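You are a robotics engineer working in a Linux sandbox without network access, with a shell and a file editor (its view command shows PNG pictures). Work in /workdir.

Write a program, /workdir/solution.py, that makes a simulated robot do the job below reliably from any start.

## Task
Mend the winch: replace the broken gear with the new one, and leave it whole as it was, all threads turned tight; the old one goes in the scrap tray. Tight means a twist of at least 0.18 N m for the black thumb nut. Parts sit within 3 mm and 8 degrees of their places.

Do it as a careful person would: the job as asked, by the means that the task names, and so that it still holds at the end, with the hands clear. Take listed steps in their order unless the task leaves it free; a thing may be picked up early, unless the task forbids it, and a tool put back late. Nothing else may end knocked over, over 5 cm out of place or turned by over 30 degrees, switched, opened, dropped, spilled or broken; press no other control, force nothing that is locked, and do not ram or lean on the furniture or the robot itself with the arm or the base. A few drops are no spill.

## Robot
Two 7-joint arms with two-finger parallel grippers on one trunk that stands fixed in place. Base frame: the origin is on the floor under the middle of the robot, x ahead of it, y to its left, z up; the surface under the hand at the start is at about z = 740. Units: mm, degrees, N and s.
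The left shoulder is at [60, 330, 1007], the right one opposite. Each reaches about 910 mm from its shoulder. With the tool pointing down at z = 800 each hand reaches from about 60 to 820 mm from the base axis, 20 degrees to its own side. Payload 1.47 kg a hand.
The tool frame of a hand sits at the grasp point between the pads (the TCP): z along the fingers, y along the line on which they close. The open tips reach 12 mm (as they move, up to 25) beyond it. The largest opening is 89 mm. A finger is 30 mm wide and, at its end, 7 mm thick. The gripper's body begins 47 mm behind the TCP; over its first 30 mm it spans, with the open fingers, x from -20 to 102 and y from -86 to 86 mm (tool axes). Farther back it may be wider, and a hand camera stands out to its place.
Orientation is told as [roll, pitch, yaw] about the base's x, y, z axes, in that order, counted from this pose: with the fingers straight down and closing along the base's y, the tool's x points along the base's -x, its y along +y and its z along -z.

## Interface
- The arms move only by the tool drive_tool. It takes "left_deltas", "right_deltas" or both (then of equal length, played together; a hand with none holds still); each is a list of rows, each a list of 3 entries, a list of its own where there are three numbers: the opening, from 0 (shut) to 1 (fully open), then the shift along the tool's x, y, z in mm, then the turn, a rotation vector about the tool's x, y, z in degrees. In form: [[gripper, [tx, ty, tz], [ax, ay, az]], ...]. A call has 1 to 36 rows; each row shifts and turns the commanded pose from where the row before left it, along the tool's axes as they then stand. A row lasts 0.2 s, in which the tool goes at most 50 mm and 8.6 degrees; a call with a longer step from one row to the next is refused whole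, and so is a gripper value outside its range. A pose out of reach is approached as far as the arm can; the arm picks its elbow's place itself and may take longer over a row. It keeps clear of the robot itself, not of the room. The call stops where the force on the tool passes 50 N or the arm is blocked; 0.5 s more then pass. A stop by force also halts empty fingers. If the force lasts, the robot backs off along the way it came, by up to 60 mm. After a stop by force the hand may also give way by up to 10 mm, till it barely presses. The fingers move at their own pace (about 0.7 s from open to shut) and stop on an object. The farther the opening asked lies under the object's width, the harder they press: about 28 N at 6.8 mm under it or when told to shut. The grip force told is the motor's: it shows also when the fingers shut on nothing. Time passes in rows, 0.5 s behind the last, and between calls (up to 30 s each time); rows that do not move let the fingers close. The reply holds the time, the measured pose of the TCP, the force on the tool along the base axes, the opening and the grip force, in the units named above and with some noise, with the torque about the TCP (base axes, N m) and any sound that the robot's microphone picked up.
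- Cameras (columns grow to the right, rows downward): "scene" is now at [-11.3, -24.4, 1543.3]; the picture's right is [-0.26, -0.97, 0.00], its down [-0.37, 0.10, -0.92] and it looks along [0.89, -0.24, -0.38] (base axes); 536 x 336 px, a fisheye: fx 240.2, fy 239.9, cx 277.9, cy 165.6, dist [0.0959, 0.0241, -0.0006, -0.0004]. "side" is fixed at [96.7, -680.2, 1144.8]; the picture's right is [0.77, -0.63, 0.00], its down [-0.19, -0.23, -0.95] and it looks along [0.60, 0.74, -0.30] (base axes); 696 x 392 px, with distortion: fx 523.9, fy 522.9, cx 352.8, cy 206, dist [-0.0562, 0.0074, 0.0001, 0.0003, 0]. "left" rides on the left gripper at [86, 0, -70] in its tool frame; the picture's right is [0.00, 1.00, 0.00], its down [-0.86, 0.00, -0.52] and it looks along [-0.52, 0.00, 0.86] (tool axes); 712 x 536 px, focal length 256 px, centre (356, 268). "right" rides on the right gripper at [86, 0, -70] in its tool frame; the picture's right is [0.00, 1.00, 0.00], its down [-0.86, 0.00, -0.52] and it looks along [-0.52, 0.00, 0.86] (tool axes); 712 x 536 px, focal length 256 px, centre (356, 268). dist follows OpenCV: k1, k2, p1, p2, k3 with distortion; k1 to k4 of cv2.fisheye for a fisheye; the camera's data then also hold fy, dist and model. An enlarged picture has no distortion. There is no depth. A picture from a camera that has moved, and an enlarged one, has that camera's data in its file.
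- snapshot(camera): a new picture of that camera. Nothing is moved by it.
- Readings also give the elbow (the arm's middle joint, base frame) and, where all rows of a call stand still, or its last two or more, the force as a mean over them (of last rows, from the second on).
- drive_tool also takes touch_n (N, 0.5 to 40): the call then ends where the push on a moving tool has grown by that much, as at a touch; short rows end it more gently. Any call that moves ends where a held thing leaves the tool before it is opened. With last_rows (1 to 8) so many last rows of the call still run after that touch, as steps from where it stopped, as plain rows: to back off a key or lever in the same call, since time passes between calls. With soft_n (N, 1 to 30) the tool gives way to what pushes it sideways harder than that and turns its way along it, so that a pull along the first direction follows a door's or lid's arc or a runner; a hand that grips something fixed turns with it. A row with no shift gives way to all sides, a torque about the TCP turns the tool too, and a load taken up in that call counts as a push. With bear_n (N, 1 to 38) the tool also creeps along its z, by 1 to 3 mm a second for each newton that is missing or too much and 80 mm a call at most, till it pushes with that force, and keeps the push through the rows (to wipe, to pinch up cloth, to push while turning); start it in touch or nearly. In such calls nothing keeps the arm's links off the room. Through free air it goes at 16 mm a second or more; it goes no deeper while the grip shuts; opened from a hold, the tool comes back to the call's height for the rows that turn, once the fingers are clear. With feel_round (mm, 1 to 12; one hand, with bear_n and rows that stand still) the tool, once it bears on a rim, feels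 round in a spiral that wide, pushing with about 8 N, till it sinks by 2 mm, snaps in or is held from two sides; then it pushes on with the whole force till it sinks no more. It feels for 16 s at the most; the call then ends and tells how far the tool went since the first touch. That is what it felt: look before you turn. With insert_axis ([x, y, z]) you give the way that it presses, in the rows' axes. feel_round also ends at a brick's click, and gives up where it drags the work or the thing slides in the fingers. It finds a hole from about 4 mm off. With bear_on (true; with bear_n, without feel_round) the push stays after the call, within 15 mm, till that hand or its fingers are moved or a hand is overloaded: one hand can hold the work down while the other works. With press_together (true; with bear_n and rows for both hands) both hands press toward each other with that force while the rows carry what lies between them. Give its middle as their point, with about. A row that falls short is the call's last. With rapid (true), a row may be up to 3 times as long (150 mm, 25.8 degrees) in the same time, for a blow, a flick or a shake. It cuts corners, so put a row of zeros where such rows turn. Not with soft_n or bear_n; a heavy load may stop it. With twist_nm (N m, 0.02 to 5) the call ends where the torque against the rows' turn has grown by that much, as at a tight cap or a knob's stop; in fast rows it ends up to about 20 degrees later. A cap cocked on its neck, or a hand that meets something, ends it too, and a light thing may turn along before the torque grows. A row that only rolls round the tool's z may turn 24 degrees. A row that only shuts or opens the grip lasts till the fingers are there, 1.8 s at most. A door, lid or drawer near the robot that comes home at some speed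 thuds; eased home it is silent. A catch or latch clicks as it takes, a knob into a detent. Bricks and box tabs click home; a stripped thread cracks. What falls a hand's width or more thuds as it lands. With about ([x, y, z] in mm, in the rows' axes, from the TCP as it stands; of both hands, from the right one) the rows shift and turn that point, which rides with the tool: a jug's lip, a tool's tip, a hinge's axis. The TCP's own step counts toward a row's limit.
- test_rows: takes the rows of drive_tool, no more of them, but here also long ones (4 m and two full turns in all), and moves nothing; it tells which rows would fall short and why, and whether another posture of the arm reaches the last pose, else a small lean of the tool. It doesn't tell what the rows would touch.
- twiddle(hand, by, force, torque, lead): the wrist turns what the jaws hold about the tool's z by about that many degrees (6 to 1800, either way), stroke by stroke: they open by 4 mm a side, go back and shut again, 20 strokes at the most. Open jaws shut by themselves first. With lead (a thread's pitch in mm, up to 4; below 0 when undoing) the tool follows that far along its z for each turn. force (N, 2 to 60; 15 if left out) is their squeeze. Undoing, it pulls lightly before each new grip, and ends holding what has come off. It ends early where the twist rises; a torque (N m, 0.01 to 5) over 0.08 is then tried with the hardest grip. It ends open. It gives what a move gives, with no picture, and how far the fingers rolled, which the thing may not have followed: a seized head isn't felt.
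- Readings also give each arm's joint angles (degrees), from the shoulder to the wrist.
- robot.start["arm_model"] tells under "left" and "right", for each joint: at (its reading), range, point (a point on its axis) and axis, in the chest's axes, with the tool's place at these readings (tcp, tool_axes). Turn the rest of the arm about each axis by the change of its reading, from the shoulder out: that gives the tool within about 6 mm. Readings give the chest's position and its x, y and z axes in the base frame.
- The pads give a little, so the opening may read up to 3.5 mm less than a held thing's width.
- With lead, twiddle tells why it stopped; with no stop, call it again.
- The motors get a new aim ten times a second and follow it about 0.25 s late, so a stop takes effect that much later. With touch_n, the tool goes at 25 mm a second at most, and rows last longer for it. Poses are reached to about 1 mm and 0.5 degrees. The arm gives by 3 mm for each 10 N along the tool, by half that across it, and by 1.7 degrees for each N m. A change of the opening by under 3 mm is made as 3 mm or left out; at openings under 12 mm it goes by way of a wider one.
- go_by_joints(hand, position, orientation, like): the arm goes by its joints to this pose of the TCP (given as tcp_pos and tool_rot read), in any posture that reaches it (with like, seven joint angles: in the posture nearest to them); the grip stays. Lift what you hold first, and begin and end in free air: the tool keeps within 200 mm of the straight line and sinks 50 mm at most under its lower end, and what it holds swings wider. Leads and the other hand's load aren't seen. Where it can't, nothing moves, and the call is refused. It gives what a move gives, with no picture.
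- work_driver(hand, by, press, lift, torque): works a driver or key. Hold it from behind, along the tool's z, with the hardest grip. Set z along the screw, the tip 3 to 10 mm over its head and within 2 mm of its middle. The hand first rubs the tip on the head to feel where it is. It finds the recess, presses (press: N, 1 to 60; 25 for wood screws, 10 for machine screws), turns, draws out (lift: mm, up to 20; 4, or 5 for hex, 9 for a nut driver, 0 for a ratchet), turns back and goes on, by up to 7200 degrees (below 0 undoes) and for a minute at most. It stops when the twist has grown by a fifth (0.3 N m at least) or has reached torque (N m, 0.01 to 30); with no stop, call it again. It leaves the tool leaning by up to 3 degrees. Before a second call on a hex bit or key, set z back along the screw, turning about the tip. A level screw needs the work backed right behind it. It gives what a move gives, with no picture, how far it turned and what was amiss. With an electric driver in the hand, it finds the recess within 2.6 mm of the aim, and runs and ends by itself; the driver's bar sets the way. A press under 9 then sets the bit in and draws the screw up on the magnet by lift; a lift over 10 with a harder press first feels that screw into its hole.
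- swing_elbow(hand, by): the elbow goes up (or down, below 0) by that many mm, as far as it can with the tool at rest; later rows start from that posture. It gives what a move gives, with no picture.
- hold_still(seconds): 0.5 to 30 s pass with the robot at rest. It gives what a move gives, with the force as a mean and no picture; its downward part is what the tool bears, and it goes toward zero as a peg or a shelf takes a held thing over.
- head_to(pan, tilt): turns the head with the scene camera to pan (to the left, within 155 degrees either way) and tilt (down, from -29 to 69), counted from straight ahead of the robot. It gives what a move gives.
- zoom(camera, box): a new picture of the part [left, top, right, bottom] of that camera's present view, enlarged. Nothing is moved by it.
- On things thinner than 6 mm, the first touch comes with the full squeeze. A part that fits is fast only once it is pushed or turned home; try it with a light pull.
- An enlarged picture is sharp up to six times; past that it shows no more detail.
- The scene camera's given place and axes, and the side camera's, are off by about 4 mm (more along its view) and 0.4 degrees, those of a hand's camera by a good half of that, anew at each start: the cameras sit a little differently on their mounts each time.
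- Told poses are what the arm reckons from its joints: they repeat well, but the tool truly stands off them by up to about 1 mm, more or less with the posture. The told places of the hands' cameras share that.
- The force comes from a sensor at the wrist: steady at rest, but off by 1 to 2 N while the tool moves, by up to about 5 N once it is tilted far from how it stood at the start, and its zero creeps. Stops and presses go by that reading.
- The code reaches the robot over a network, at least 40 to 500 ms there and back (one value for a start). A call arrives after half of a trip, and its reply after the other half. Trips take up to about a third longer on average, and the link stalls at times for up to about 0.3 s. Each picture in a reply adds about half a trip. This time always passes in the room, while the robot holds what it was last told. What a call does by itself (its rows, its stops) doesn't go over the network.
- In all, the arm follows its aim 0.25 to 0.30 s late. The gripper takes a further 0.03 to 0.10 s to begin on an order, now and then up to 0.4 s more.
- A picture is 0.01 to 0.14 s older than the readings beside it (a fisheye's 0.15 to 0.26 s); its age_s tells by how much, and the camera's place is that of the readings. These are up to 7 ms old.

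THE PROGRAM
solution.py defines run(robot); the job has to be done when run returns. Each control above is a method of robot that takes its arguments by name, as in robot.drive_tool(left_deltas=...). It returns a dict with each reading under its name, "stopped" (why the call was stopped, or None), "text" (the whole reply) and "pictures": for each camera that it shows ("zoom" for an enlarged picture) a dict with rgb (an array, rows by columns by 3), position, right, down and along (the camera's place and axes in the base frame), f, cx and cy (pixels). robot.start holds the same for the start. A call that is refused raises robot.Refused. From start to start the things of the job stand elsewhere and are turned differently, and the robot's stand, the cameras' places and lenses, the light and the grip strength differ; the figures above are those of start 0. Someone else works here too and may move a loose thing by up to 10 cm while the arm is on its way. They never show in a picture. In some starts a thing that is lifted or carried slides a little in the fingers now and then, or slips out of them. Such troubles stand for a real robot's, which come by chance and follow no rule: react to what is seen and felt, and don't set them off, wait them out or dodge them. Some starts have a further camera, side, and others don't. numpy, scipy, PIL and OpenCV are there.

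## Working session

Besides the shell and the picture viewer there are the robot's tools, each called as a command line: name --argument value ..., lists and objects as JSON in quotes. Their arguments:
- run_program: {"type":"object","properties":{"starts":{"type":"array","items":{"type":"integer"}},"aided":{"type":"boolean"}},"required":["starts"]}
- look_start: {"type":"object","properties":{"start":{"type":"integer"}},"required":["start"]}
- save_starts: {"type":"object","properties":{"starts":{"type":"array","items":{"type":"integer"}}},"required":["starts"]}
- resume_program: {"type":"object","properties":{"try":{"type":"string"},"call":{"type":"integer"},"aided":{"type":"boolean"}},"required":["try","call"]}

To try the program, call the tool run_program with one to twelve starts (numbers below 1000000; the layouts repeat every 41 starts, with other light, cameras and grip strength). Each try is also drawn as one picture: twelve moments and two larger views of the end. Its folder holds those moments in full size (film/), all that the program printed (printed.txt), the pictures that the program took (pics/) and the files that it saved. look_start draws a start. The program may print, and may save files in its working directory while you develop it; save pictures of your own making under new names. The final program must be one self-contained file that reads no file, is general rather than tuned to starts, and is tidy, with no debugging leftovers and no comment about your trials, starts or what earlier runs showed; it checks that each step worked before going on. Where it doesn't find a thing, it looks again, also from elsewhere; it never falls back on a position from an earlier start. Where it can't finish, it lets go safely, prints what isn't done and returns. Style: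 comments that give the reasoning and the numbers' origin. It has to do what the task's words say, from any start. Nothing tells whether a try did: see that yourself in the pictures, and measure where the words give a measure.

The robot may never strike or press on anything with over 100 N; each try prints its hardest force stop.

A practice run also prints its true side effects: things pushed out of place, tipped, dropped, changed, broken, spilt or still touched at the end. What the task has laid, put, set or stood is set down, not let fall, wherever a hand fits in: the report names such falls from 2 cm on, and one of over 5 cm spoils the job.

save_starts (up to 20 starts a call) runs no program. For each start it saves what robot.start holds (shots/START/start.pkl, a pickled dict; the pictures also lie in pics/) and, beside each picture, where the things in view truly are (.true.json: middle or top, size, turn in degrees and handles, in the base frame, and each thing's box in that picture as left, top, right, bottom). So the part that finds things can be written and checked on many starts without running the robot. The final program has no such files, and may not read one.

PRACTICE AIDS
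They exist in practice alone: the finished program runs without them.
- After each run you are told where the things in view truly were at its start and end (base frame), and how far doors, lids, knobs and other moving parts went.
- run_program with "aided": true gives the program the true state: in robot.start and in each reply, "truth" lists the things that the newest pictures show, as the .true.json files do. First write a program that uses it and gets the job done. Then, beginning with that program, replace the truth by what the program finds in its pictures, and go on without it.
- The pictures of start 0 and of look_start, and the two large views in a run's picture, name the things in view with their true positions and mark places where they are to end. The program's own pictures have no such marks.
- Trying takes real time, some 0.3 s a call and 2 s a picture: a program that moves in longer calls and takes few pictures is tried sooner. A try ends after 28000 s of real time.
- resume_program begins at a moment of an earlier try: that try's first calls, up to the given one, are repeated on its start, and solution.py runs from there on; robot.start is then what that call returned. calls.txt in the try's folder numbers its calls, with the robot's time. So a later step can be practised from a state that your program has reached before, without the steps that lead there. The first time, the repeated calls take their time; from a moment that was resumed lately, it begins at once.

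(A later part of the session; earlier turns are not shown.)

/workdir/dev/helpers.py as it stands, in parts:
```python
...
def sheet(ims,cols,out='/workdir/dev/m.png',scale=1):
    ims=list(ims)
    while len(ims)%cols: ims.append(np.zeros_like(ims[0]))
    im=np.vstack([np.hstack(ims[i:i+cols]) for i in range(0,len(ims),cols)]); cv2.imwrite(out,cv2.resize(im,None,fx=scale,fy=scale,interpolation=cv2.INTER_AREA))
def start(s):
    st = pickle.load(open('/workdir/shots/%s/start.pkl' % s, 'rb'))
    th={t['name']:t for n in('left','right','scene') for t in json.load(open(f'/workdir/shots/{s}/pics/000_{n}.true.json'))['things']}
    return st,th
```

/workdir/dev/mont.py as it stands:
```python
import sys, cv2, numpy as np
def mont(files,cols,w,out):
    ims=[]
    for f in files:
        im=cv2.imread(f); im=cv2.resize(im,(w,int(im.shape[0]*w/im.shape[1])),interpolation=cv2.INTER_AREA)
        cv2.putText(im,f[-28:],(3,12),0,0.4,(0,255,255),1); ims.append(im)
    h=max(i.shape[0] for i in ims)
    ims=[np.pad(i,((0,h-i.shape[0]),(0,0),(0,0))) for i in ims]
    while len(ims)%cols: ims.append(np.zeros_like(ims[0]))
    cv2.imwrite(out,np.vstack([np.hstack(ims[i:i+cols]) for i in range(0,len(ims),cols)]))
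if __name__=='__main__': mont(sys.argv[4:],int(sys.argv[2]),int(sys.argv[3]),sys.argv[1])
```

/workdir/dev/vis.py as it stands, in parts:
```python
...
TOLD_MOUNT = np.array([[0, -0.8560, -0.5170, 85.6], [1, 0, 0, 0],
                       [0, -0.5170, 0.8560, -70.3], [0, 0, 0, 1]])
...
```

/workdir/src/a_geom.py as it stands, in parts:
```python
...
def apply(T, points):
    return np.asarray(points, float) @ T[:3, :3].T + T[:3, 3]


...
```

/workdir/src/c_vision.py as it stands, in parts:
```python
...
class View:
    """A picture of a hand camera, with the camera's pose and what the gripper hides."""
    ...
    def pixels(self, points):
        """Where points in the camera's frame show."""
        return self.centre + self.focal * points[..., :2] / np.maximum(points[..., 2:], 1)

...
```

```bash
cd /workdir && cat runs/007_start0/solution.py && cat dev/t8.py && cat dev/v0.py
```

```text
import numpy as np, cv2, pickle
from scipy.spatial.transform import Rotation
DOWN = np.diag([-1.0, 1.0, -1.0]); UP=np.array([0,0,1.0])
def turn(v): return Rotation.from_rotvec(v, degrees=True).as_matrix()
def rotvec(R): return Rotation.from_matrix(R).as_rotvec(degrees=True)
def pose(p,R=np.eye(3)):
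    T=np.eye(4); T[:3,:3]=R; T[:3,3]=p; return T
def tool(p,yaw=0,lean=0): return pose(p,turn([0,0,yaw])@turn([0,-lean,0])@DOWN)
def up(T,h): return pose(T[:3,3]+h*UP,T[:3,:3])
def tip(w): return 25.2-55.6+np.sqrt(55.6**2-((w-18)/2)**2)
class Hand:
    def __init__(s,robot,name,st):
        s.r=robot; s.n=name; s.st=st; s.sign=1 if name=='left' else -1
        s.aim=s.pose; s.opening=89 if s.get('grip_force')<5 and s.w>80 else (0 if s.get('grip_force')>5 else s.w)
        s.shoulder=np.array([60,330*s.sign,1007.])
    def get(s,k): return s.st['last'][s.n+'_'+k]
    @property
    def pose(s): return pose(s.get('tcp_pos'),Rotation.from_euler('xyz',s.get('tool_rot'),degrees=True).as_matrix()@DOWN)
    @property
    def w(s): return s.get('grip_width')
    def drive(s,rows,**k):
        for i in range(0,len(rows),36):
            o=s.r.drive_tool(**{s.n+'_deltas':rows[i:i+36]},**k); s.st['last']=o
            if o['stopped']: break
        return o
    def rows(s,T,step=40,ang=8):
        rv=rotvec(s.aim[:3,:3].T@T[:3,:3]); d=T[:3,3]-s.aim[:3,3]
        n=int(max(1,np.ceil(np.linalg.norm(d)/step),np.ceil(np.linalg.norm(rv)/ang)))
        rows=[[s.opening/89,((s.aim[:3,:3]@turn(rv*i/n)).T@d/n).tolist(),(rv/n).tolist()] for i in range(n)]
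        s.aim=T.copy(); return rows
    def still(s,n): return [[s.opening/89,[0,0,0],[0,0,0]]]*n
    def move(s,*Ts,step=40,exact=False,tag='move',**k):
        rows=[]
        if step<=15 and not k: k={'touch_n':8}
        for T in Ts: rows+=s.rows(T,step)
        o=s.drive(rows+(s.still(2) if exact else []),**k)
        if o['stopped'] or np.linalg.norm(s.pose[:3,3]-T[:3,3])>2.5: s.aim=s.pose
        s.show(tag,T)
        if o['stopped'] and tag in('move','park'): raise SystemError(o['stopped'])
        return o
    def grip(s,mm):
        s.opening=mm; o=s.drive(s.still(1)); s.show('grip'); return o
    def show(s,tag,T=None):
        o=s.st['last']
        extra=[l for l in o['text'].split('\n') if not l.startswith(('left','right','chest','head','time_s','stops so'))]
        print(s.n[0],tag,o['time_s'],s.get('tcp_pos'),s.get('tool_rot'),'' if T is None else np.round(s.pose[:3,3]-T[:3,3],1),'F',s.get('ft_force'),'T',s.get('ft_torque'),'w',s.w,s.get('grip_force'),'q7',s.get('joint angles')[6],[e[:70] for e in extra] or '')
    def bearing(s,p): return np.degrees(np.arctan2(*(np.asarray(p)-s.shoulder)[1::-1]))
    def reach(s,T):
        ax=T[:3,3]-247*T[:3,2]; d=ax-s.shoulder; along=d@T[:3,2]
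        return np.hypot(np.sqrt(d@d-along**2)-76,along)
    def yaw_for(s,p): return s.bearing(p)+20*s.sign
    def lean_for(s,*ps):
        for lean in range(0,40,2):
            if all(s.reach(tool(p,s.yaw_for(p),lean))<632 for p in ps): return lean
        return lean
def run(robot):
    try: job(robot)
    except SystemError as e:
        print('ABORT',e); robot.snapshot(camera='side'); robot.snapshot(camera='left'); robot.snapshot(camera='right')
def job(robot):
    st={'last':robot.start}
    L=Hand(robot,'left',st); R=Hand(robot,'right',st)
    th={}
    def see(h,names=(),zoom=False):
        o=robot.snapshot(camera=h.n if h else 'side')
        pickle.dump({'last':{k:v for k,v in st['last'].items() if k not in('pictures',)},'truth':o['truth']},open(f'meta_{len(seen):03d}.pkl','wb')); seen.append(0)
        for t in o['truth']: th[t['name']]=t
        print('   SEE',[(t['name'],t.get('centre'),t['yaw'],t.get('tilt')) for t in o['truth'] if t['name'] in names],'tcp',h.get('tcp_pos') if h else '')
        if zoom: robot.zoom(camera=h.n,box=[223,170,489,370])
    seen=[]
    for t in robot.start['truth']: th[t['name']]=t
    C=lambda n:np.array(th[n].get('centre',th[n].get('top')),float)
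    NUT,PL,OLD,NEW='black thumb nut','red bridge plate','broken gear','new gear'
    S=C(NUT)*[1,1,0]
    park=lambda h:h.move(tool([380,360*h.sign,980],0),tag='park')
    W,O=(L,R) if S[1]>=0 else (R,L)
    park(O)
    def at(p,z): return np.array([p[0],p[1],z])
    y0=W.yaw_for(S); y1=y0+W.sign*120
    lo,hi=sorted([y0,y1])
    W.move(tool(at(S,900)-[30,0,0],y0),exact=True); see(W)
    W.opening=38
    W.move(tool(at(S,860),lo)); W.move(tool(at(S,828.7),lo),step=12,exact=True)
    def roll(h,deg,rise):
        n=int(np.ceil(abs(deg)/24)); rows=[[h.opening/89,[0,0,0],[0,0,-deg/n]]]*n
        h.aim=h.aim@pose([0,0,0],turn([0,0,-deg])); return rows
    for k in range(26):
        W.opening=0; rows=W.still(1)+roll(W,120,0)+W.rows(up(W.aim,0.333))+W.still(1)
        W.drive(rows); W.show('undo%d'%k)
        if k>=15:
            T=W.aim.copy(); o=W.move(up(T,5.0),tag='pull',step=1,touch_n=3)
            if not o['stopped']: break
            W.move(T,tag='back')
        W.opening=35; W.drive(W.still(1)+roll(W,-120,0)+W.still(1))
    W.move(up(W.aim,20),step=8); see(W,[NUT],True)
    g=C(NEW)
    spots=[S+[dx,dy,0] for dx in(-140,-200,-260) for dy in (0,-60,60,-120,120)]
    ps=min((S+[dx,dy,0] for dx in(-150,-200,-260) for dy in (0,-60,-120)),key=lambda p:np.linalg.norm(p-S)+1e4*(abs(g[0]-p[0])<90 and abs(g[1]-p[1])<190))
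    ns=min(spots,key=lambda p:np.linalg.norm(p-S)+1e4*(np.linalg.norm((g-p)[:2])<120)+1e4*(abs(ps[0]-p[0])<70 and abs(ps[1]-p[1])<170))
    print('spots',ps,ns)
    def putdown(h,T,open_to,name):
        h.move(pose(at(T[:3,3],h.aim[2,3]),T[:3,:3]),step=30); see(h,[name])
        h.move(up(T,8),step=20); h.move(up(T,-6),step=1.5,touch_n=3,tag='touch'); h.grip(open_to)
        h.move(up(h.aim,70)); see(h,[name])
    putdown(W,tool(at(ns,766.7),W.yaw_for(ns)),42,NUT)
    py=90*W.sign
    W.opening=46
    W.move(tool(at(C(PL),870),py)); see(W); W.move(tool(at(C(PL),821.5),py),step=15,exact=True); W.grip(0)
    W.move(up(W.aim,12),step=3); W.move(up(W.aim,15),step=8); see(W,[PL])
    putdown(W,tool(at(ps,765.5),py),46,PL)
    if W is L: park(L)
    # old gear
    lean=R.lean_for(at(S,860)); print('lean',lean)
    def hub(h,p,z0,lean,yaw=None):
        yaw=h.yaw_for(p) if yaw is None else yaw
        a=np.radians(lean); tipc=at(p,z0+8+1.5+15*np.sin(a))
        T=tool(tipc,yaw,lean); return pose(tipc-T[:3,2]*(25.2-0)+T[:3,0]*0,T[:3,:3])
    T=hub(R,S,773,lean); R.opening=32
    R.move(up(T,120)); R.move(up(T,50),exact=True); see(R,[OLD],True)
    R.move(T,step=12,exact=True); R.grip(0); R.move(up(R.aim,14),step=3); R.move(up(R.aim,32),step=6); see(R,[OLD],True)
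    putdown(R,hub(R,C('scrap'),744,lean),34,OLD)
    park(R)
    g=C(NEW); lean=L.lean_for(at(S,860),at(g,830)); print('lean',lean)
    L.opening=40
    for i in range(3):
        g=C(NEW); T=hub(L,g,740,lean); L.move(up(T,70),exact=True); see(L,[NEW])
        if np.linalg.norm(g-C(NEW))<2: break
    see(L,[NEW],True)
    L.move(T,step=15,exact=True); L.grip(0); L.move(up(T,80),step=15); see(L,[NEW],True)
    T=hub(L,S,773,lean)
    L.move(up(T,48),step=30,exact=True); see(L,[NEW],True)
    L.move(up(T,-2),step=2,touch_n=4,tag='insert'); see(L,[NEW],True)
    for k in range(8):
        if L.pose[2,3]<T[2,3]+2: break
        Rz=pose(S)@pose([0,0,0],turn([0,0,3]))@pose(-S)
        T=Rz@T; L.move(Rz@up(L.aim,0.5),tag='twist'); L.move(up(T,-2),step=2,touch_n=4,tag='insert')
    L.grip(32); L.move(up(L.aim,60),step=15); see(L,[NEW,'motor pinion','winch drum'],True)
    if W is R: park(L)
    W.opening=50
    for i in range(3):
        g=C(PL); yy=(th[PL]['yaw']+90+90)%180-90+py; T=tool(at(g,765.9),yy); W.move(up(T,100),exact=True); see(W,[PL])
        if np.linalg.norm(g-C(PL))<2: break
    W.move(T,step=15,exact=True); W.grip(0); W.move(up(T,80),step=15); see(W,[PL])
    T=tool(at(S,821.9)+[0,-13,0],py)
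    W.move(up(T,24),step=30,exact=True); see(W,[PL])
    W.move(up(T,-3),step=2,touch_n=4,tag='insert'); W.grip(44); W.move(up(W.aim,50)); see(W,[PL])
    for i in range(3):
        g=C(NUT); T=tool(at(g,766.7),W.yaw_for(g)); W.move(up(T,90),exact=True); see(W,[NUT])
        if np.linalg.norm(g-C(NUT))<2: break
    W.move(T,step=15,exact=True); W.grip(0); W.move(up(T,80),step=15); see(W,[NUT],True)
    T=tool(at(S,828.7),hi)
    W.move(up(T,18),step=30,exact=True); see(W,[NUT],True)
    W.move(up(T,3),step=1.5,touch_n=3,tag='insert'); see(W,[NUT])
    W.move(up(W.aim,-1.0),tag='press')
    for k in range(26):
        W.opening=0; W.drive(W.still(1)); o=W.drive(roll(W,-120,0)+W.rows(up(W.aim,-0.333)),twist_nm=0.1); W.show('do%d'%k)
        if o['stopped']: W.aim=W.pose; break
        W.opening=35; W.drive(W.still(1)+roll(W,120,0)+W.still(1))
        if k in (0,3): see(W,[NUT])
    for k in range(6):
        W.drive(roll(W,-3,0)+W.still(2)); W.show('tight')
        if abs(W.get('ft_torque')[2])>0.3: break
    W.grip(40); W.move(up(W.aim,80)); see(W,[NUT,PL,NEW])
from helpers import *
import time
ims=[]
for s in range(30):
    st,th=start(s); t0=time.time()
    S=np.array(th['black thumb nut']['centre'])*[1,1,0]+[0,0,740]; W=pose(S); vs=[]; qs=[]
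    for n in('left','right'):
        v=View(st['pictures'][n],TOLD_MOUNT,89)
        q,Wb=best_fit(BOARD,[raised(T,-PLATE_SEAT) for T in guesses_from([v],PLATE,TABLE+PLATE_SEAT)],[v],(30,30,3,0,0,10),(30,15,8,4,2))
        qs+=[round(q,2),None if Wb is None else (apply(Wb,BOARD.middle)-apply(W,BOARD.middle))[:2]]
        x,q=adjust([(v,BOARD),(v,PLATE)],lambda x:[inv(v.tool@nudged(TOLD_MOUNT,x))@T for T in(W,raised(W,PLATE_SEAT))],(3,3,3,.3,.3,.3),(15,8,4,2))
        vs.append(View(st['pictures'][n],nudged(TOLD_MOUNT,x),89))
    ql,L=best_fit(LEAFLET,[W@pose((x,y,0),(0,0,a))@LEAFLET_LEAN for x in(110,190) for y in(-130,0,130) for a in(-10,10)],vs,(80,120,0,0,0,15),(80,60,40,20,10,5))
    for v in vs: v.ignore(LEAFLET,L)
    qt,T=best_fit(TRAY,gt:=guesses_from(vs,TRAY,TABLE),vs,(20,20,0,0,0,20),(25,12,8,5))
    qg,G=best_fit(NEW_GEAR,gg:=guesses_from(vs,NEW_GEAR,TABLE),vs,(20,20,0,0,0,20),(12,8,5))
    print(s,'board',*qs,'leaf',round(ql,2),L[:2,3]-S[:2],round(heading(L[:,1])-90),'tray',len(gt),round(qt,2),None if T is None else (T[:2,3]-S[:2]-[-20,-290],round(heading(T[:,0]))),'gear',len(gg),round(qg,2),G[:2,3]-th['new gear']['centre'][:2])
    if s in(0,4,6,11,15,20): ims+=[draw(v,[(BOARD,W),(TRAY,T),(NEW_GEAR,G)]) for v in vs]
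sheet(ims,3,scale=.9)
import sys; sys.path.insert(0,'/workdir/src')
from a_geom import *

def box(x0, x1, y0, y1):
    return np.array([[x0, y0], [x1, y0], [x1, y1], [x0, y1]], float)

def disc(radius, sides=24):
    a = np.linspace(0, 2*np.pi, sides, endpoint=False)
    return radius*np.column_stack([np.cos(a), np.sin(a)])

def cog(teeth, flank):
    r, half = np.array(flank, float).T
    r = np.r_[r, r[::-1]]; a = np.r_[-half, half[::-1]]/r
    a = (a + 2*np.pi/teeth*np.arange(teeth)[:, None]).ravel(); r = np.tile(r, teeth)
    return np.column_stack([r*np.cos(a), r*np.sin(a)])

class Shape:
    def __init__(self, colour, *prisms, spacing=1.5):
        self.colour, self.prisms = colour, prisms
        edges = []
        for outline, low, high in prisms:
            corners = np.column_stack([outline, np.zeros(len(outline))])
            sides = np.roll(corners, -1, 0) - corners
            normals = np.cross(sides, UP); normals /= norm(normals, axis=1)[:, None]
            for corner, side, normal, before in zip(corners, sides, normals, np.roll(normals, 1, 0)):
                lines = [(corner+low*UP, side, normal, -UP), (corner+high*UP, side, normal, UP)]
                if np.cross(before, normal)[2] > 0:
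                    lines.append((corner+low*UP, (high-low)*UP, normal, before))
                for start, run, a, b in lines:
                    n = max(1, round(norm(run)/spacing))
                    edges += [(start+run*(i+0.5)/n, run, a, b) for i in range(n)]
        self.points, self.runs, self.face_a, self.face_b = np.array(edges).transpose(1, 0, 2)

def hsv(rgb):
    return np.moveaxis(cv2.cvtColor(np.ascontiguousarray(rgb, np.float32), cv2.COLOR_RGB2HSV), -1, 0)

COL = dict(red=(-20, 11, .45, 1), orange=(12, 33, .7, 1), wood=(22, 52, .25, .72), green=(85, 165, .33, 1), blue=(195, 235, .52, 1), pale=(-180,360,0,.22), black=(-180,360,0,.45))
def coloured(rgb, colour):
    h, s, v = hsv(rgb); h0, h1, s0, s1 = COL[colour]
    return ((h-h0) % 360 <= h1-h0) & (s >= s0) & (s <= s1)

def tip(w): return 25.2-55.6+np.sqrt(55.6**2-((w-18)/2)**2)

class View:
    def __init__(self, pic, told_mount, mount, w):
        self.rgb = cv2.GaussianBlur(pic['rgb'].astype(np.float32), (0, 0), 0.7)
        self.f = pic['f']; self.centre = np.array([pic['cx'], pic['cy']])-0.5
        told = np.eye(4); told[:3] = np.column_stack([pic[k] for k in ('right', 'down', 'along', 'position')])
        self.tool = told@inv(told_mount); self.camera = self.tool@mount; self.w = w
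        t = tip(w); h = w/2
        prisms = [(box(-16.5, 16.5, *sorted([s*(h-1.2), s*(h+o)])), z0, z1) for s in (1, -1) for o, z0, z1 in ((9, t-20, t+1.2), (17, t-45, t-15), (70, -55, t-40))]
        self.hidden = self.cover(prisms, inv(mount))
        self.hidden[max(0,int(self.centre[1]+0.62*self.f)):] = 1
    def pixels(self, p):
        return self.centre + self.f*p[..., :2]/np.maximum(p[..., 2:], 1)
    def cover(self, prisms, M):
        mask = np.zeros(self.rgb.shape[:2], np.uint8)
        for outline, low, high in prisms:
            a, b = (np.int32(np.round(16*self.pixels(apply(M, np.column_stack([outline, np.full(len(outline), z)]))))) for z in (low, high))
            for face in [a, b, *np.stack([a, np.roll(a, 1, 0), np.roll(b, 1, 0), b], 1)]:
                cv2.fillPoly(mask, [face], 1, shift=4)
        return mask
    def at(self, image, px, outside=0):
        return cv2.remap(image, px.astype(np.float32), None, cv2.INTER_LINEAR, borderMode=cv2.BORDER_CONSTANT, borderValue=outside)
    def outline(self, shape, M, own=False):
        eye = inv(M)[:3, 3]; sight = shape.points-eye
        rim = ((sight*shape.face_a).sum(1) > 0) != ((sight*shape.face_b).sum(1) > 0)
        normal = np.cross(sight, shape.runs); normal *= np.sign((normal*(shape.face_a+shape.face_b)).sum(1))[:, None]
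        n = (normal@M[:3, :3].T)[rim, :2]; n /= norm(n, axis=1)[:, None]+1e-9
        P = shape.points[rim]; c = apply(M, P); p = self.pixels(c)
        keep = (c[:, 2] > 20) & (self.at(self.cover(shape.prisms, M), (p+2*n)[None])[0] == 0)
        keep &= self.at(self.hidden*(not own), p[None], 1)[0] == 0
        return P[keep], p[keep], n[keep]
    def match(self, shape, M, reach, own=False):
        P, p, n = self.outline(shape, M, own)
        if not len(P): return P, p, n, np.zeros(0, bool)
        steps = np.arange(-np.ceil(reach)-3, np.ceil(reach)+3.1, 0.5)
        lines = p[:, None]+steps[:, None]*n[:, None]
        rgb = self.at(self.rgb, lines)
        inner, outer = rgb[:, :-8], rgb[:, 8:]
        if shape.colour == 'black':
            border = coloured(inner, 'black') & (inner.max(2) < 0.72*outer.max(2))
        else:
            inside = coloured(rgb, shape.colour); border = inside[:, :-8] & ~inside[:, 8:]
        free = self.at(self.hidden*(not own), lines, 1) == 0
        border &= free[:, :-8] & free[:, 8:]
        slope = norm(rgb[:, 5:-3]-rgb[:, 3:-5], axis=2)
        left, mid, right = slope[:, :-2], slope[:, 1:-1], slope[:, 2:]
        s = steps[5:-5]
        merit = mid*(border[:, 1:-1] & (mid >= left) & (mid >= right))/(1+(s/reach)**2*2)
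        i = np.arange(len(P)), merit.argmax(1)
        off = s[i[1]]+0.25*(right[i]-left[i])/np.maximum(2*mid[i]-left[i]-right[i], 1e-6)
        return P, p+off[:, None]*n, n, merit[i] > 0

def fit(pairs, place, spread, reaches=(8, 4, 2, 1), info=None):
    """pairs: (view, shape, own); place(x): camera-from-shape matrices"""
    spread = np.asarray(spread, float); x = np.zeros(len(spread))
    for reach in reaches:
        found = []
        for (view, shape, own), M in zip(pairs, place(x)):
            scale = view.f/max(norm(apply(M, shape.points.mean(0))), 60)
            P, q, n, ok = view.match(shape, M, max(2.0, reach*scale), own)
            found.append((view, P[ok], q[ok], n[ok], len(P), max(0.6, reach*scale/4)))
        def misses(x):
            return np.concatenate([((v.pixels(apply(M, P))-q)*n).sum(1)/tol for (v, P, q, n, _, tol), M in zip(found, place(x))])
        r = misses(x)
        free = np.flatnonzero(spread)
        J = np.column_stack([(misses(x+0.01*e)-r)/0.01 for e in np.eye(len(x))[free]])
        step = np.zeros(len(free))
        for _ in range(6):
            w = 0.3/(1+(r+J@step)**2)**2 if _ else 0.3/(1+r**2)
            step = -np.linalg.solve(J.T@(w[:, None]*J)+np.diag(spread[free]**-2), J.T@(w*r)+x[free]/spread[free]**2)
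        x[free] += step
    r = misses(x)
    if info is not None: info.update(found=found, r=r, cov=np.linalg.inv(J.T@(w[:, None]*J)+np.diag(spread[free]**-2)))
    return x, (np.abs(r) < 2).sum()/max(1, sum(f[4] for f in found))

# ---- dev helpers
import json, glob, pickle, os
def load(path):
    p = json.load(open(path[:-4]+'.json')); p['rgb'] = cv2.imread(path)[..., ::-1].copy(); return p
def toolpose(r, n):
    T = np.eye(4); T[:3, :3] = Rotation.from_euler('xyz', r[n+'_tool_rot'], degrees=True).as_matrix(); T[:3, 3] = r[n+'_tcp_pos']; return T@DOWN
def campose(pic):
    T = np.eye(4); T[:3] = np.column_stack([pic[k] for k in ('right', 'down', 'along', 'position')]); return T
def draw(view, items, scale=2, crop=None):
    im = cv2.resize(np.clip(view.rgb*1.3, 0, 255).astype(np.uint8)[..., ::-1], None, fx=scale, fy=scale, interpolation=cv2.INTER_CUBIC)
    for shape, M, own in items:
        P, q, n, ok = view.match(shape, M, 3, own); p = view.pixels(apply(M, P))
        for a, b, o in zip(p, q, ok):
            cv2.circle(im, tuple(np.int32(np.round((a+.5)*scale-.5))), 1, (0, 255, 255) if o else (255, 0, 255), -1)
    return im
def runviews(run):
    st = pickle.load(open('/workdir/shots/%s/start.pkl' % run.split('start')[-1], 'rb'))
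    told = {n: inv(toolpose(st, n))@campose(st['pictures'][n]) for n in ('left', 'right')}
    out = {}; metas = sorted(glob.glob(run+'/meta_*.pkl')); k = -1
    for f in sorted(glob.glob(run+'/pics/*.png')):
        i, cam = os.path.basename(f)[:-4].split('_')
        if i == '000' or cam in ('side', 'scene'): continue
        if cam != 'zoom': k += 1; hand = cam
        if k >= len(metas): break
        m = pickle.load(open(metas[k], 'rb'))
        out[int(i)] = dict(pic=load(f), hand=hand, w=m['last'][hand+'_grip_width'], truth={t['name']: t for t in m['truth']}, zoom=cam == 'zoom')
    return told, out
```

```bash
cd /workdir && ls runs runs/007_start0 runs/007_start0/pics && python3 dev/mont.py dev/m.png 2 800 start0/pics/000_scene.png start0/pics/000_side.png start0/pics/000_left.png start0/pics/000_right.png && cat shots/0/pics/000_right.true.json | head -120
```

```text
runs:
003_start0
004_start0
005_start0
006_start0
007_start0
007_start1
007_start13
007_start2
007_start26
007_start9
008_start1
009_start13
010_start13

runs/007_start0:
calls.txt
film
film.png
meta_000.pkl
meta_001.pkl
meta_002.pkl
meta_003.pkl
meta_004.pkl
meta_005.pkl
meta_006.pkl
meta_007.pkl
meta_008.pkl
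meta_009.pkl
meta_010.pkl
meta_011.pkl
meta_012.pkl
meta_013.pkl
meta_014.pkl
meta_015.pkl
meta_016.pkl
meta_017.pkl
meta_018.pkl
meta_019.pkl
meta_020.pkl
meta_021.pkl
meta_022.pkl
meta_023.pkl
meta_024.pkl
meta_025.pkl
meta_026.pkl
meta_027.pkl
meta_028.pkl
pics
printed.txt
solution.py

runs/007_start0/pics:
000_left.json
000_left.png
000_right.json
000_right.png
000_scene.json
000_scene.png
000_side.json
000_side.png
003_left.json
003_left.png
077_left.json
077_left.png
078_zoom.json
078_zoom.png
081_left.json
081_left.png
086_left.json
086_left.png
089_left.json
089_left.png
094_left.json
094_left.png
097_left.json
097_left.png
102_left.json
102_left.png
107_right.json
107_right.png
108_zoom.json
108_zoom.png
114_right.json
114_right.png
115_zoom.json
115_zoom.png
117_right.json
117_right.png
123_right.json
123_right.png
127_left.json
127_left.png
128_left.json
128_left.png
129_zoom.json
129_zoom.png
133_left.json
133_left.png
134_zoom.json
134_zoom.png
137_left.json
137_left.png
138_zoom.json
138_zoom.png
140_left.json
140_left.png
141_zoom.json
141_zoom.png
162_left.json
162_left.png
163_zoom.json
163_zoom.png
165_left.json
165_left.png
170_left.json
170_left.png
172_left.json
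172_left.png
177_left.json
177_left.png
179_left.json
179_left.png
184_left.json
184_left.png
185_zoom.json
185_zoom.png
187_left.json
187_left.png
188_zoom.json
188_zoom.png
190_left.json
190_left.png
195_left.json
195_left.png
207_left.json
207_left.png
267_left.json
267_left.png
{"time_s": 0.0, "things": [{"name": "motor pinion", "centre": [646.0, 41.0, 784.0], "size": [34.0, 34.0, 22.0], "yaw": -90.0, "tilt": 0, "foot_top_z": [773.0, 795.0], "box": [464, 298, 483, 308]}, {"name": "winch drum", "centre": [646.0, -55.0, 784.0], "size": [65.0, 65.0, 22.0], "yaw": -90.0, "tilt": 0, "foot_top_z": [773.0, 795.0], "box": [402, 291, 438, 308]}, {"name": "new gear", "centre": [663.0, 308.0, 751.0], "size": [55.0, 55.0, 22.0], "yaw": 4.0, "tilt": 0, "foot_top_z": [740.0, 762.0], "box": [583, 291, 616, 315]}, {"name": "red bridge plate", "centre": [646.0, -13.0, 799.0], "size": [206.0, 28.0, 6.0], "yaw": -90.0, "tilt": 0, "foot_top_z": [796.0, 802.0], "box": [387, 307, 508, 322]}, {"name": "black thumb nut", "centre": [646.0, 0.0, 808.0], "size": [26.0, 26.0, 13.0], "yaw": -90.0, "tilt": 0, "foot_top_z": [802.0, 815.0], "box": [448, 312, 463, 327]}, {"name": "broken gear", "centre": [648.0, 0.0, 784.0], "size": [55.0, 50.0, 22.0], "yaw": -90.0, "tilt": 0, "foot_top_z": [773.0, 795.0], "box": [435, 296, 466, 308]}, {"name": "scrap", "top": [626.0, -290.0, 744.0], "size": [124.0, 104.0], "yaw": -90.0}, {"name": "scrap tray", "centre": [626.0, -290.0, 755.0], "size": [130.0, 110.0, 30.0], "yaw": -90.0, "tilt": 0, "foot_top_z": [740.0, 770.0], "box": [250, 261, 329, 318]}]}
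```

View /workdir/dev/m.png

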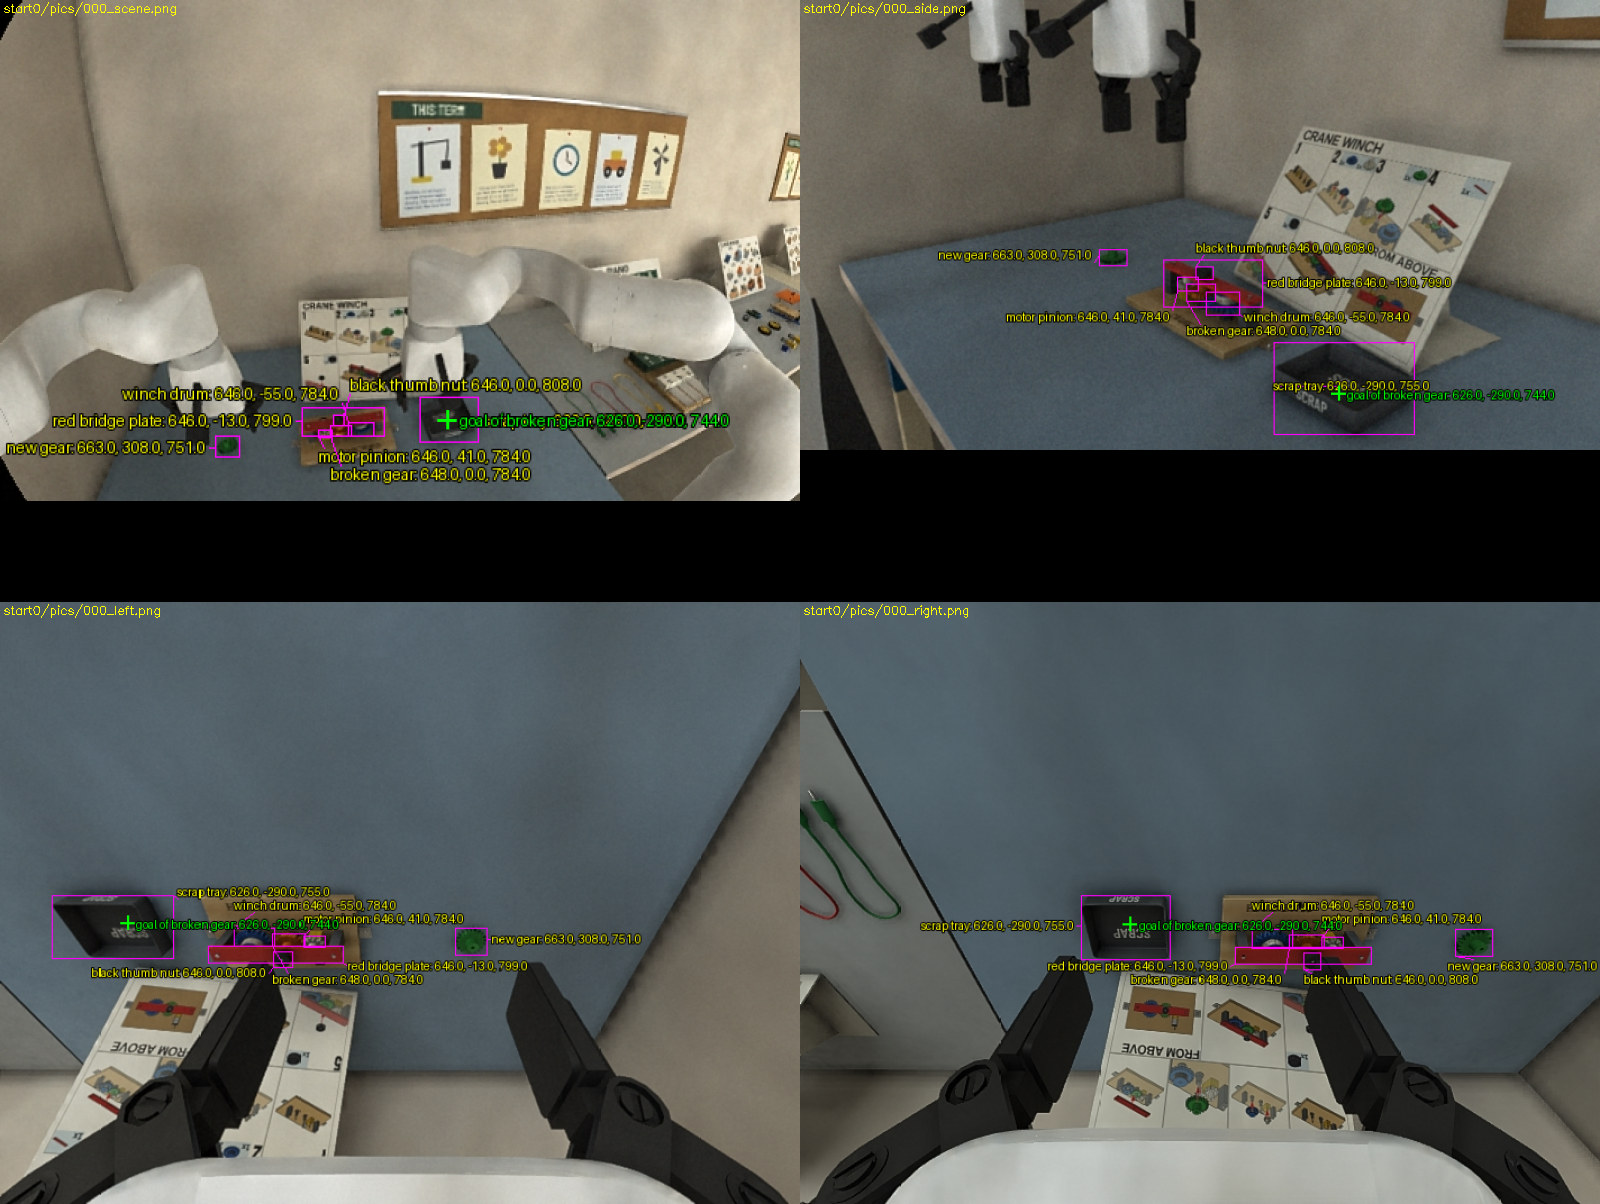

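```bash
cd /workdir && P=runs/007_start0/pics && python3 dev/mont.py dev/m.png 5 400 $P/003_left.png $P/077_left.png $P/078_zoom.png $P/081_left.png $P/086_left.png $P/089_left.png $P/094_left.png $P/102_left.png $P/107_right.png $P/114_right.png $P/117_right.png $P/123_right.png $P/127_left.png $P/137_left.png $P/138_zoom.png $P/162_left.png $P/165_left.png $P/172_left.png $P/177_left.png $P/179_left.png $P/187_left.png $P/188_zoom.png $P/195_left.png $P/267_left.png && tail -5 runs/007_start0/calls.txt && cat runs/010_start13/solution.py | tail -40
```

```text
225 379.2 s drive_tool
226 380.5 s drive_tool
227 381.5 s drive_tool
228 382.7 s drive_tool
229 382.9 s snapshot
        for T in Ts: rows+=s.rows(T,step)
        o=s.drive(rows+(s.still(2) if exact else []),**k)
        if o['stopped']:
            if 'on the row' in o['stopped']:
                d=T[:3,3]-A[:3,3]; s.aim=pose(A[:3,3]+d*((s.pose[:3,3]-A[:3,3])@d)/(d@d),T[:3,:3])
            else: s.aim=s.pose
        s.show(tag,T)
        if o['stopped'] and tag in('move','park'): raise SystemError(o['stopped'])
        return o
    def grip(s,mm):
        s.opening=mm; o=s.drive(s.still(1)); s.show('grip'); return o
    def show(s,tag,T=None):
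        o=s.st['last']
        extra=[l for l in o['text'].split('\n') if not l.startswith(('left','right','chest','head','time_s','stops so'))]
        print(s.n[0],tag,o['time_s'],s.get('tcp_pos'),s.get('tool_rot'),'' if T is None else np.round(s.pose[:3,3]-T[:3,3],1),'F',s.get('ft_force'),'T',s.get('ft_torque'),'w',s.w,s.get('grip_force'),'q7',s.get('joint angles')[6],[e[:200].replace('the force on the tool changed by as much as was asked; the commanded pose now lies on the row\'s line, as far along as the tool got','TOUCH') for e in extra] or '')
    def bearing(s,p): return np.degrees(np.arctan2(*(np.asarray(p)-s.shoulder)[1::-1]))
    def reach(s,T):
        ax=T[:3,3]-247*T[:3,2]; d=ax-s.shoulder; along=d@T[:3,2]
        return np.hypot(np.sqrt(d@d-along**2)-76,along)
    def yaw_for(s,p): return s.bearing(p)+20*s.sign
    def lean_for(s,*ps):
        for lean in range(0,40,2):
            if all(s.reach(tool(p,s.yaw_for(p),lean))<632 for p in ps): return lean
        return lean
def run(robot):
    st={'last':robot.hold_still(seconds=0.5)}
    L=Hand(robot,'left',st)
    log=open('log.txt','w')
    def see(): return [(t.get('centre'),t['yaw'],t.get('tilt')) for t in robot.snapshot(camera='left')['truth'] if t['name'] in('black thumb nut',)]
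    def tw(by,tq_,**k):
        o=robot.twiddle(hand='left',by=by,lead=1.0*np.sign(by),torque=tq_,**k); st['last']=o
        print(by,tq_,L.get('tool_rot'),see(),[l for l in o['text'].split('\n') if not l.startswith(('left','right','chest','head','stops so'))],file=log)
    L.opening=0; L.drive(L.still(1)); L.aim=L.pose
    L.drive([[0,[0,0,0],[0,0,-20]]]*2); L.grip(36); L.drive([[36/89,[0,0,0],[0,0,20]]]*2)
    print(see(),file=log)
    tw(200,0.3)
    L.grip(0); L.drive([[0,[0,0,0],[0,0,-20]]]*4); L.grip(36); print(see(),file=log)
    for t in (0.05,0.1,0.15,0.2,0.25,0.3,0.35,0.4,0.5,0.7,1.0): tw(90,t)
    tw(200,2.0,force=60)
    log.close()
```

View /workdir/dev/m.png

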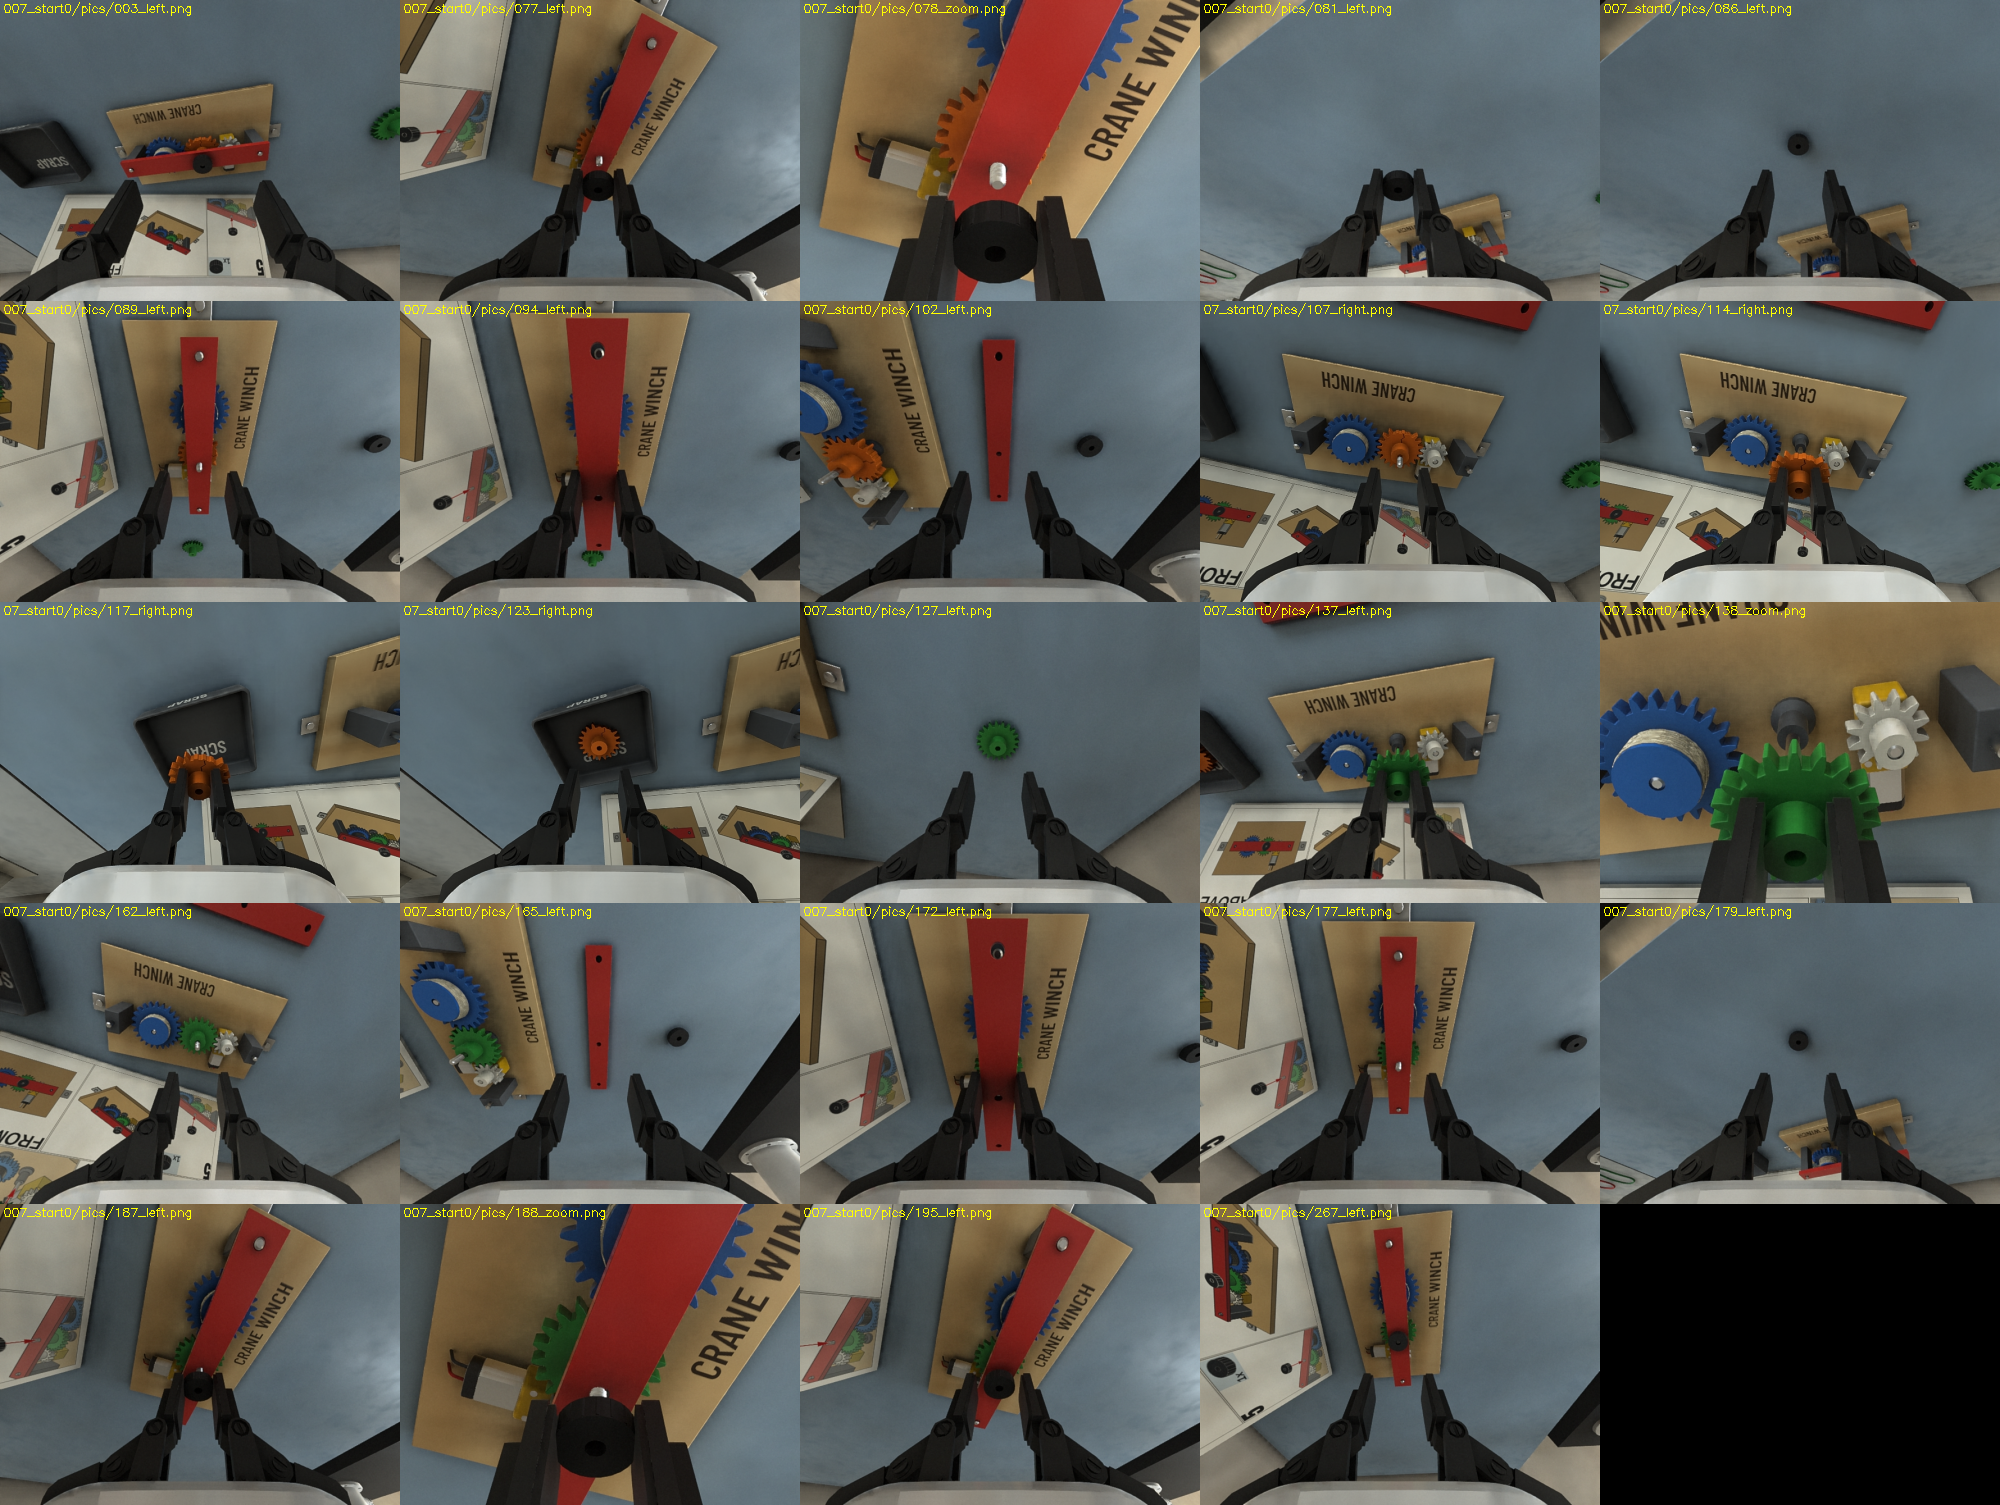

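```bash
cd /workdir/dev && cat > t9.py <<'E'
from helpers import *
ims=[]
for s in range(30):
    st,th=start(s)
    v=View(st['pictures']['right'],TOLD_MOUNT,89)
    c=np.array(th['scrap tray']['centre']); p=v.pixels(apply(inv(v.camera),c))
    im=cv2.getRectSubPix(st['pictures']['right']['rgb'],(130,100),tuple(map(float,p)))[...,::-1]
    im=cv2.resize(im,None,fx=2.5,fy=2.5,interpolation=cv2.INTER_CUBIC); cv2.putText(im,str(s),(5,20),0,.6,(0,255,255),1); ims.append(im)
sheet(ims,6)
E
python3 t9.py
```

```text
Traceback (most recent call last):
  File "/workdir/dev/t9.py", line 6, in <module>
    c=np.array(th['scrap tray']['centre']); p=v.pixels(apply(inv(v.camera),c))
               ~~^^^^^^^^^^^^^^
KeyError: 'scrap tray'
```

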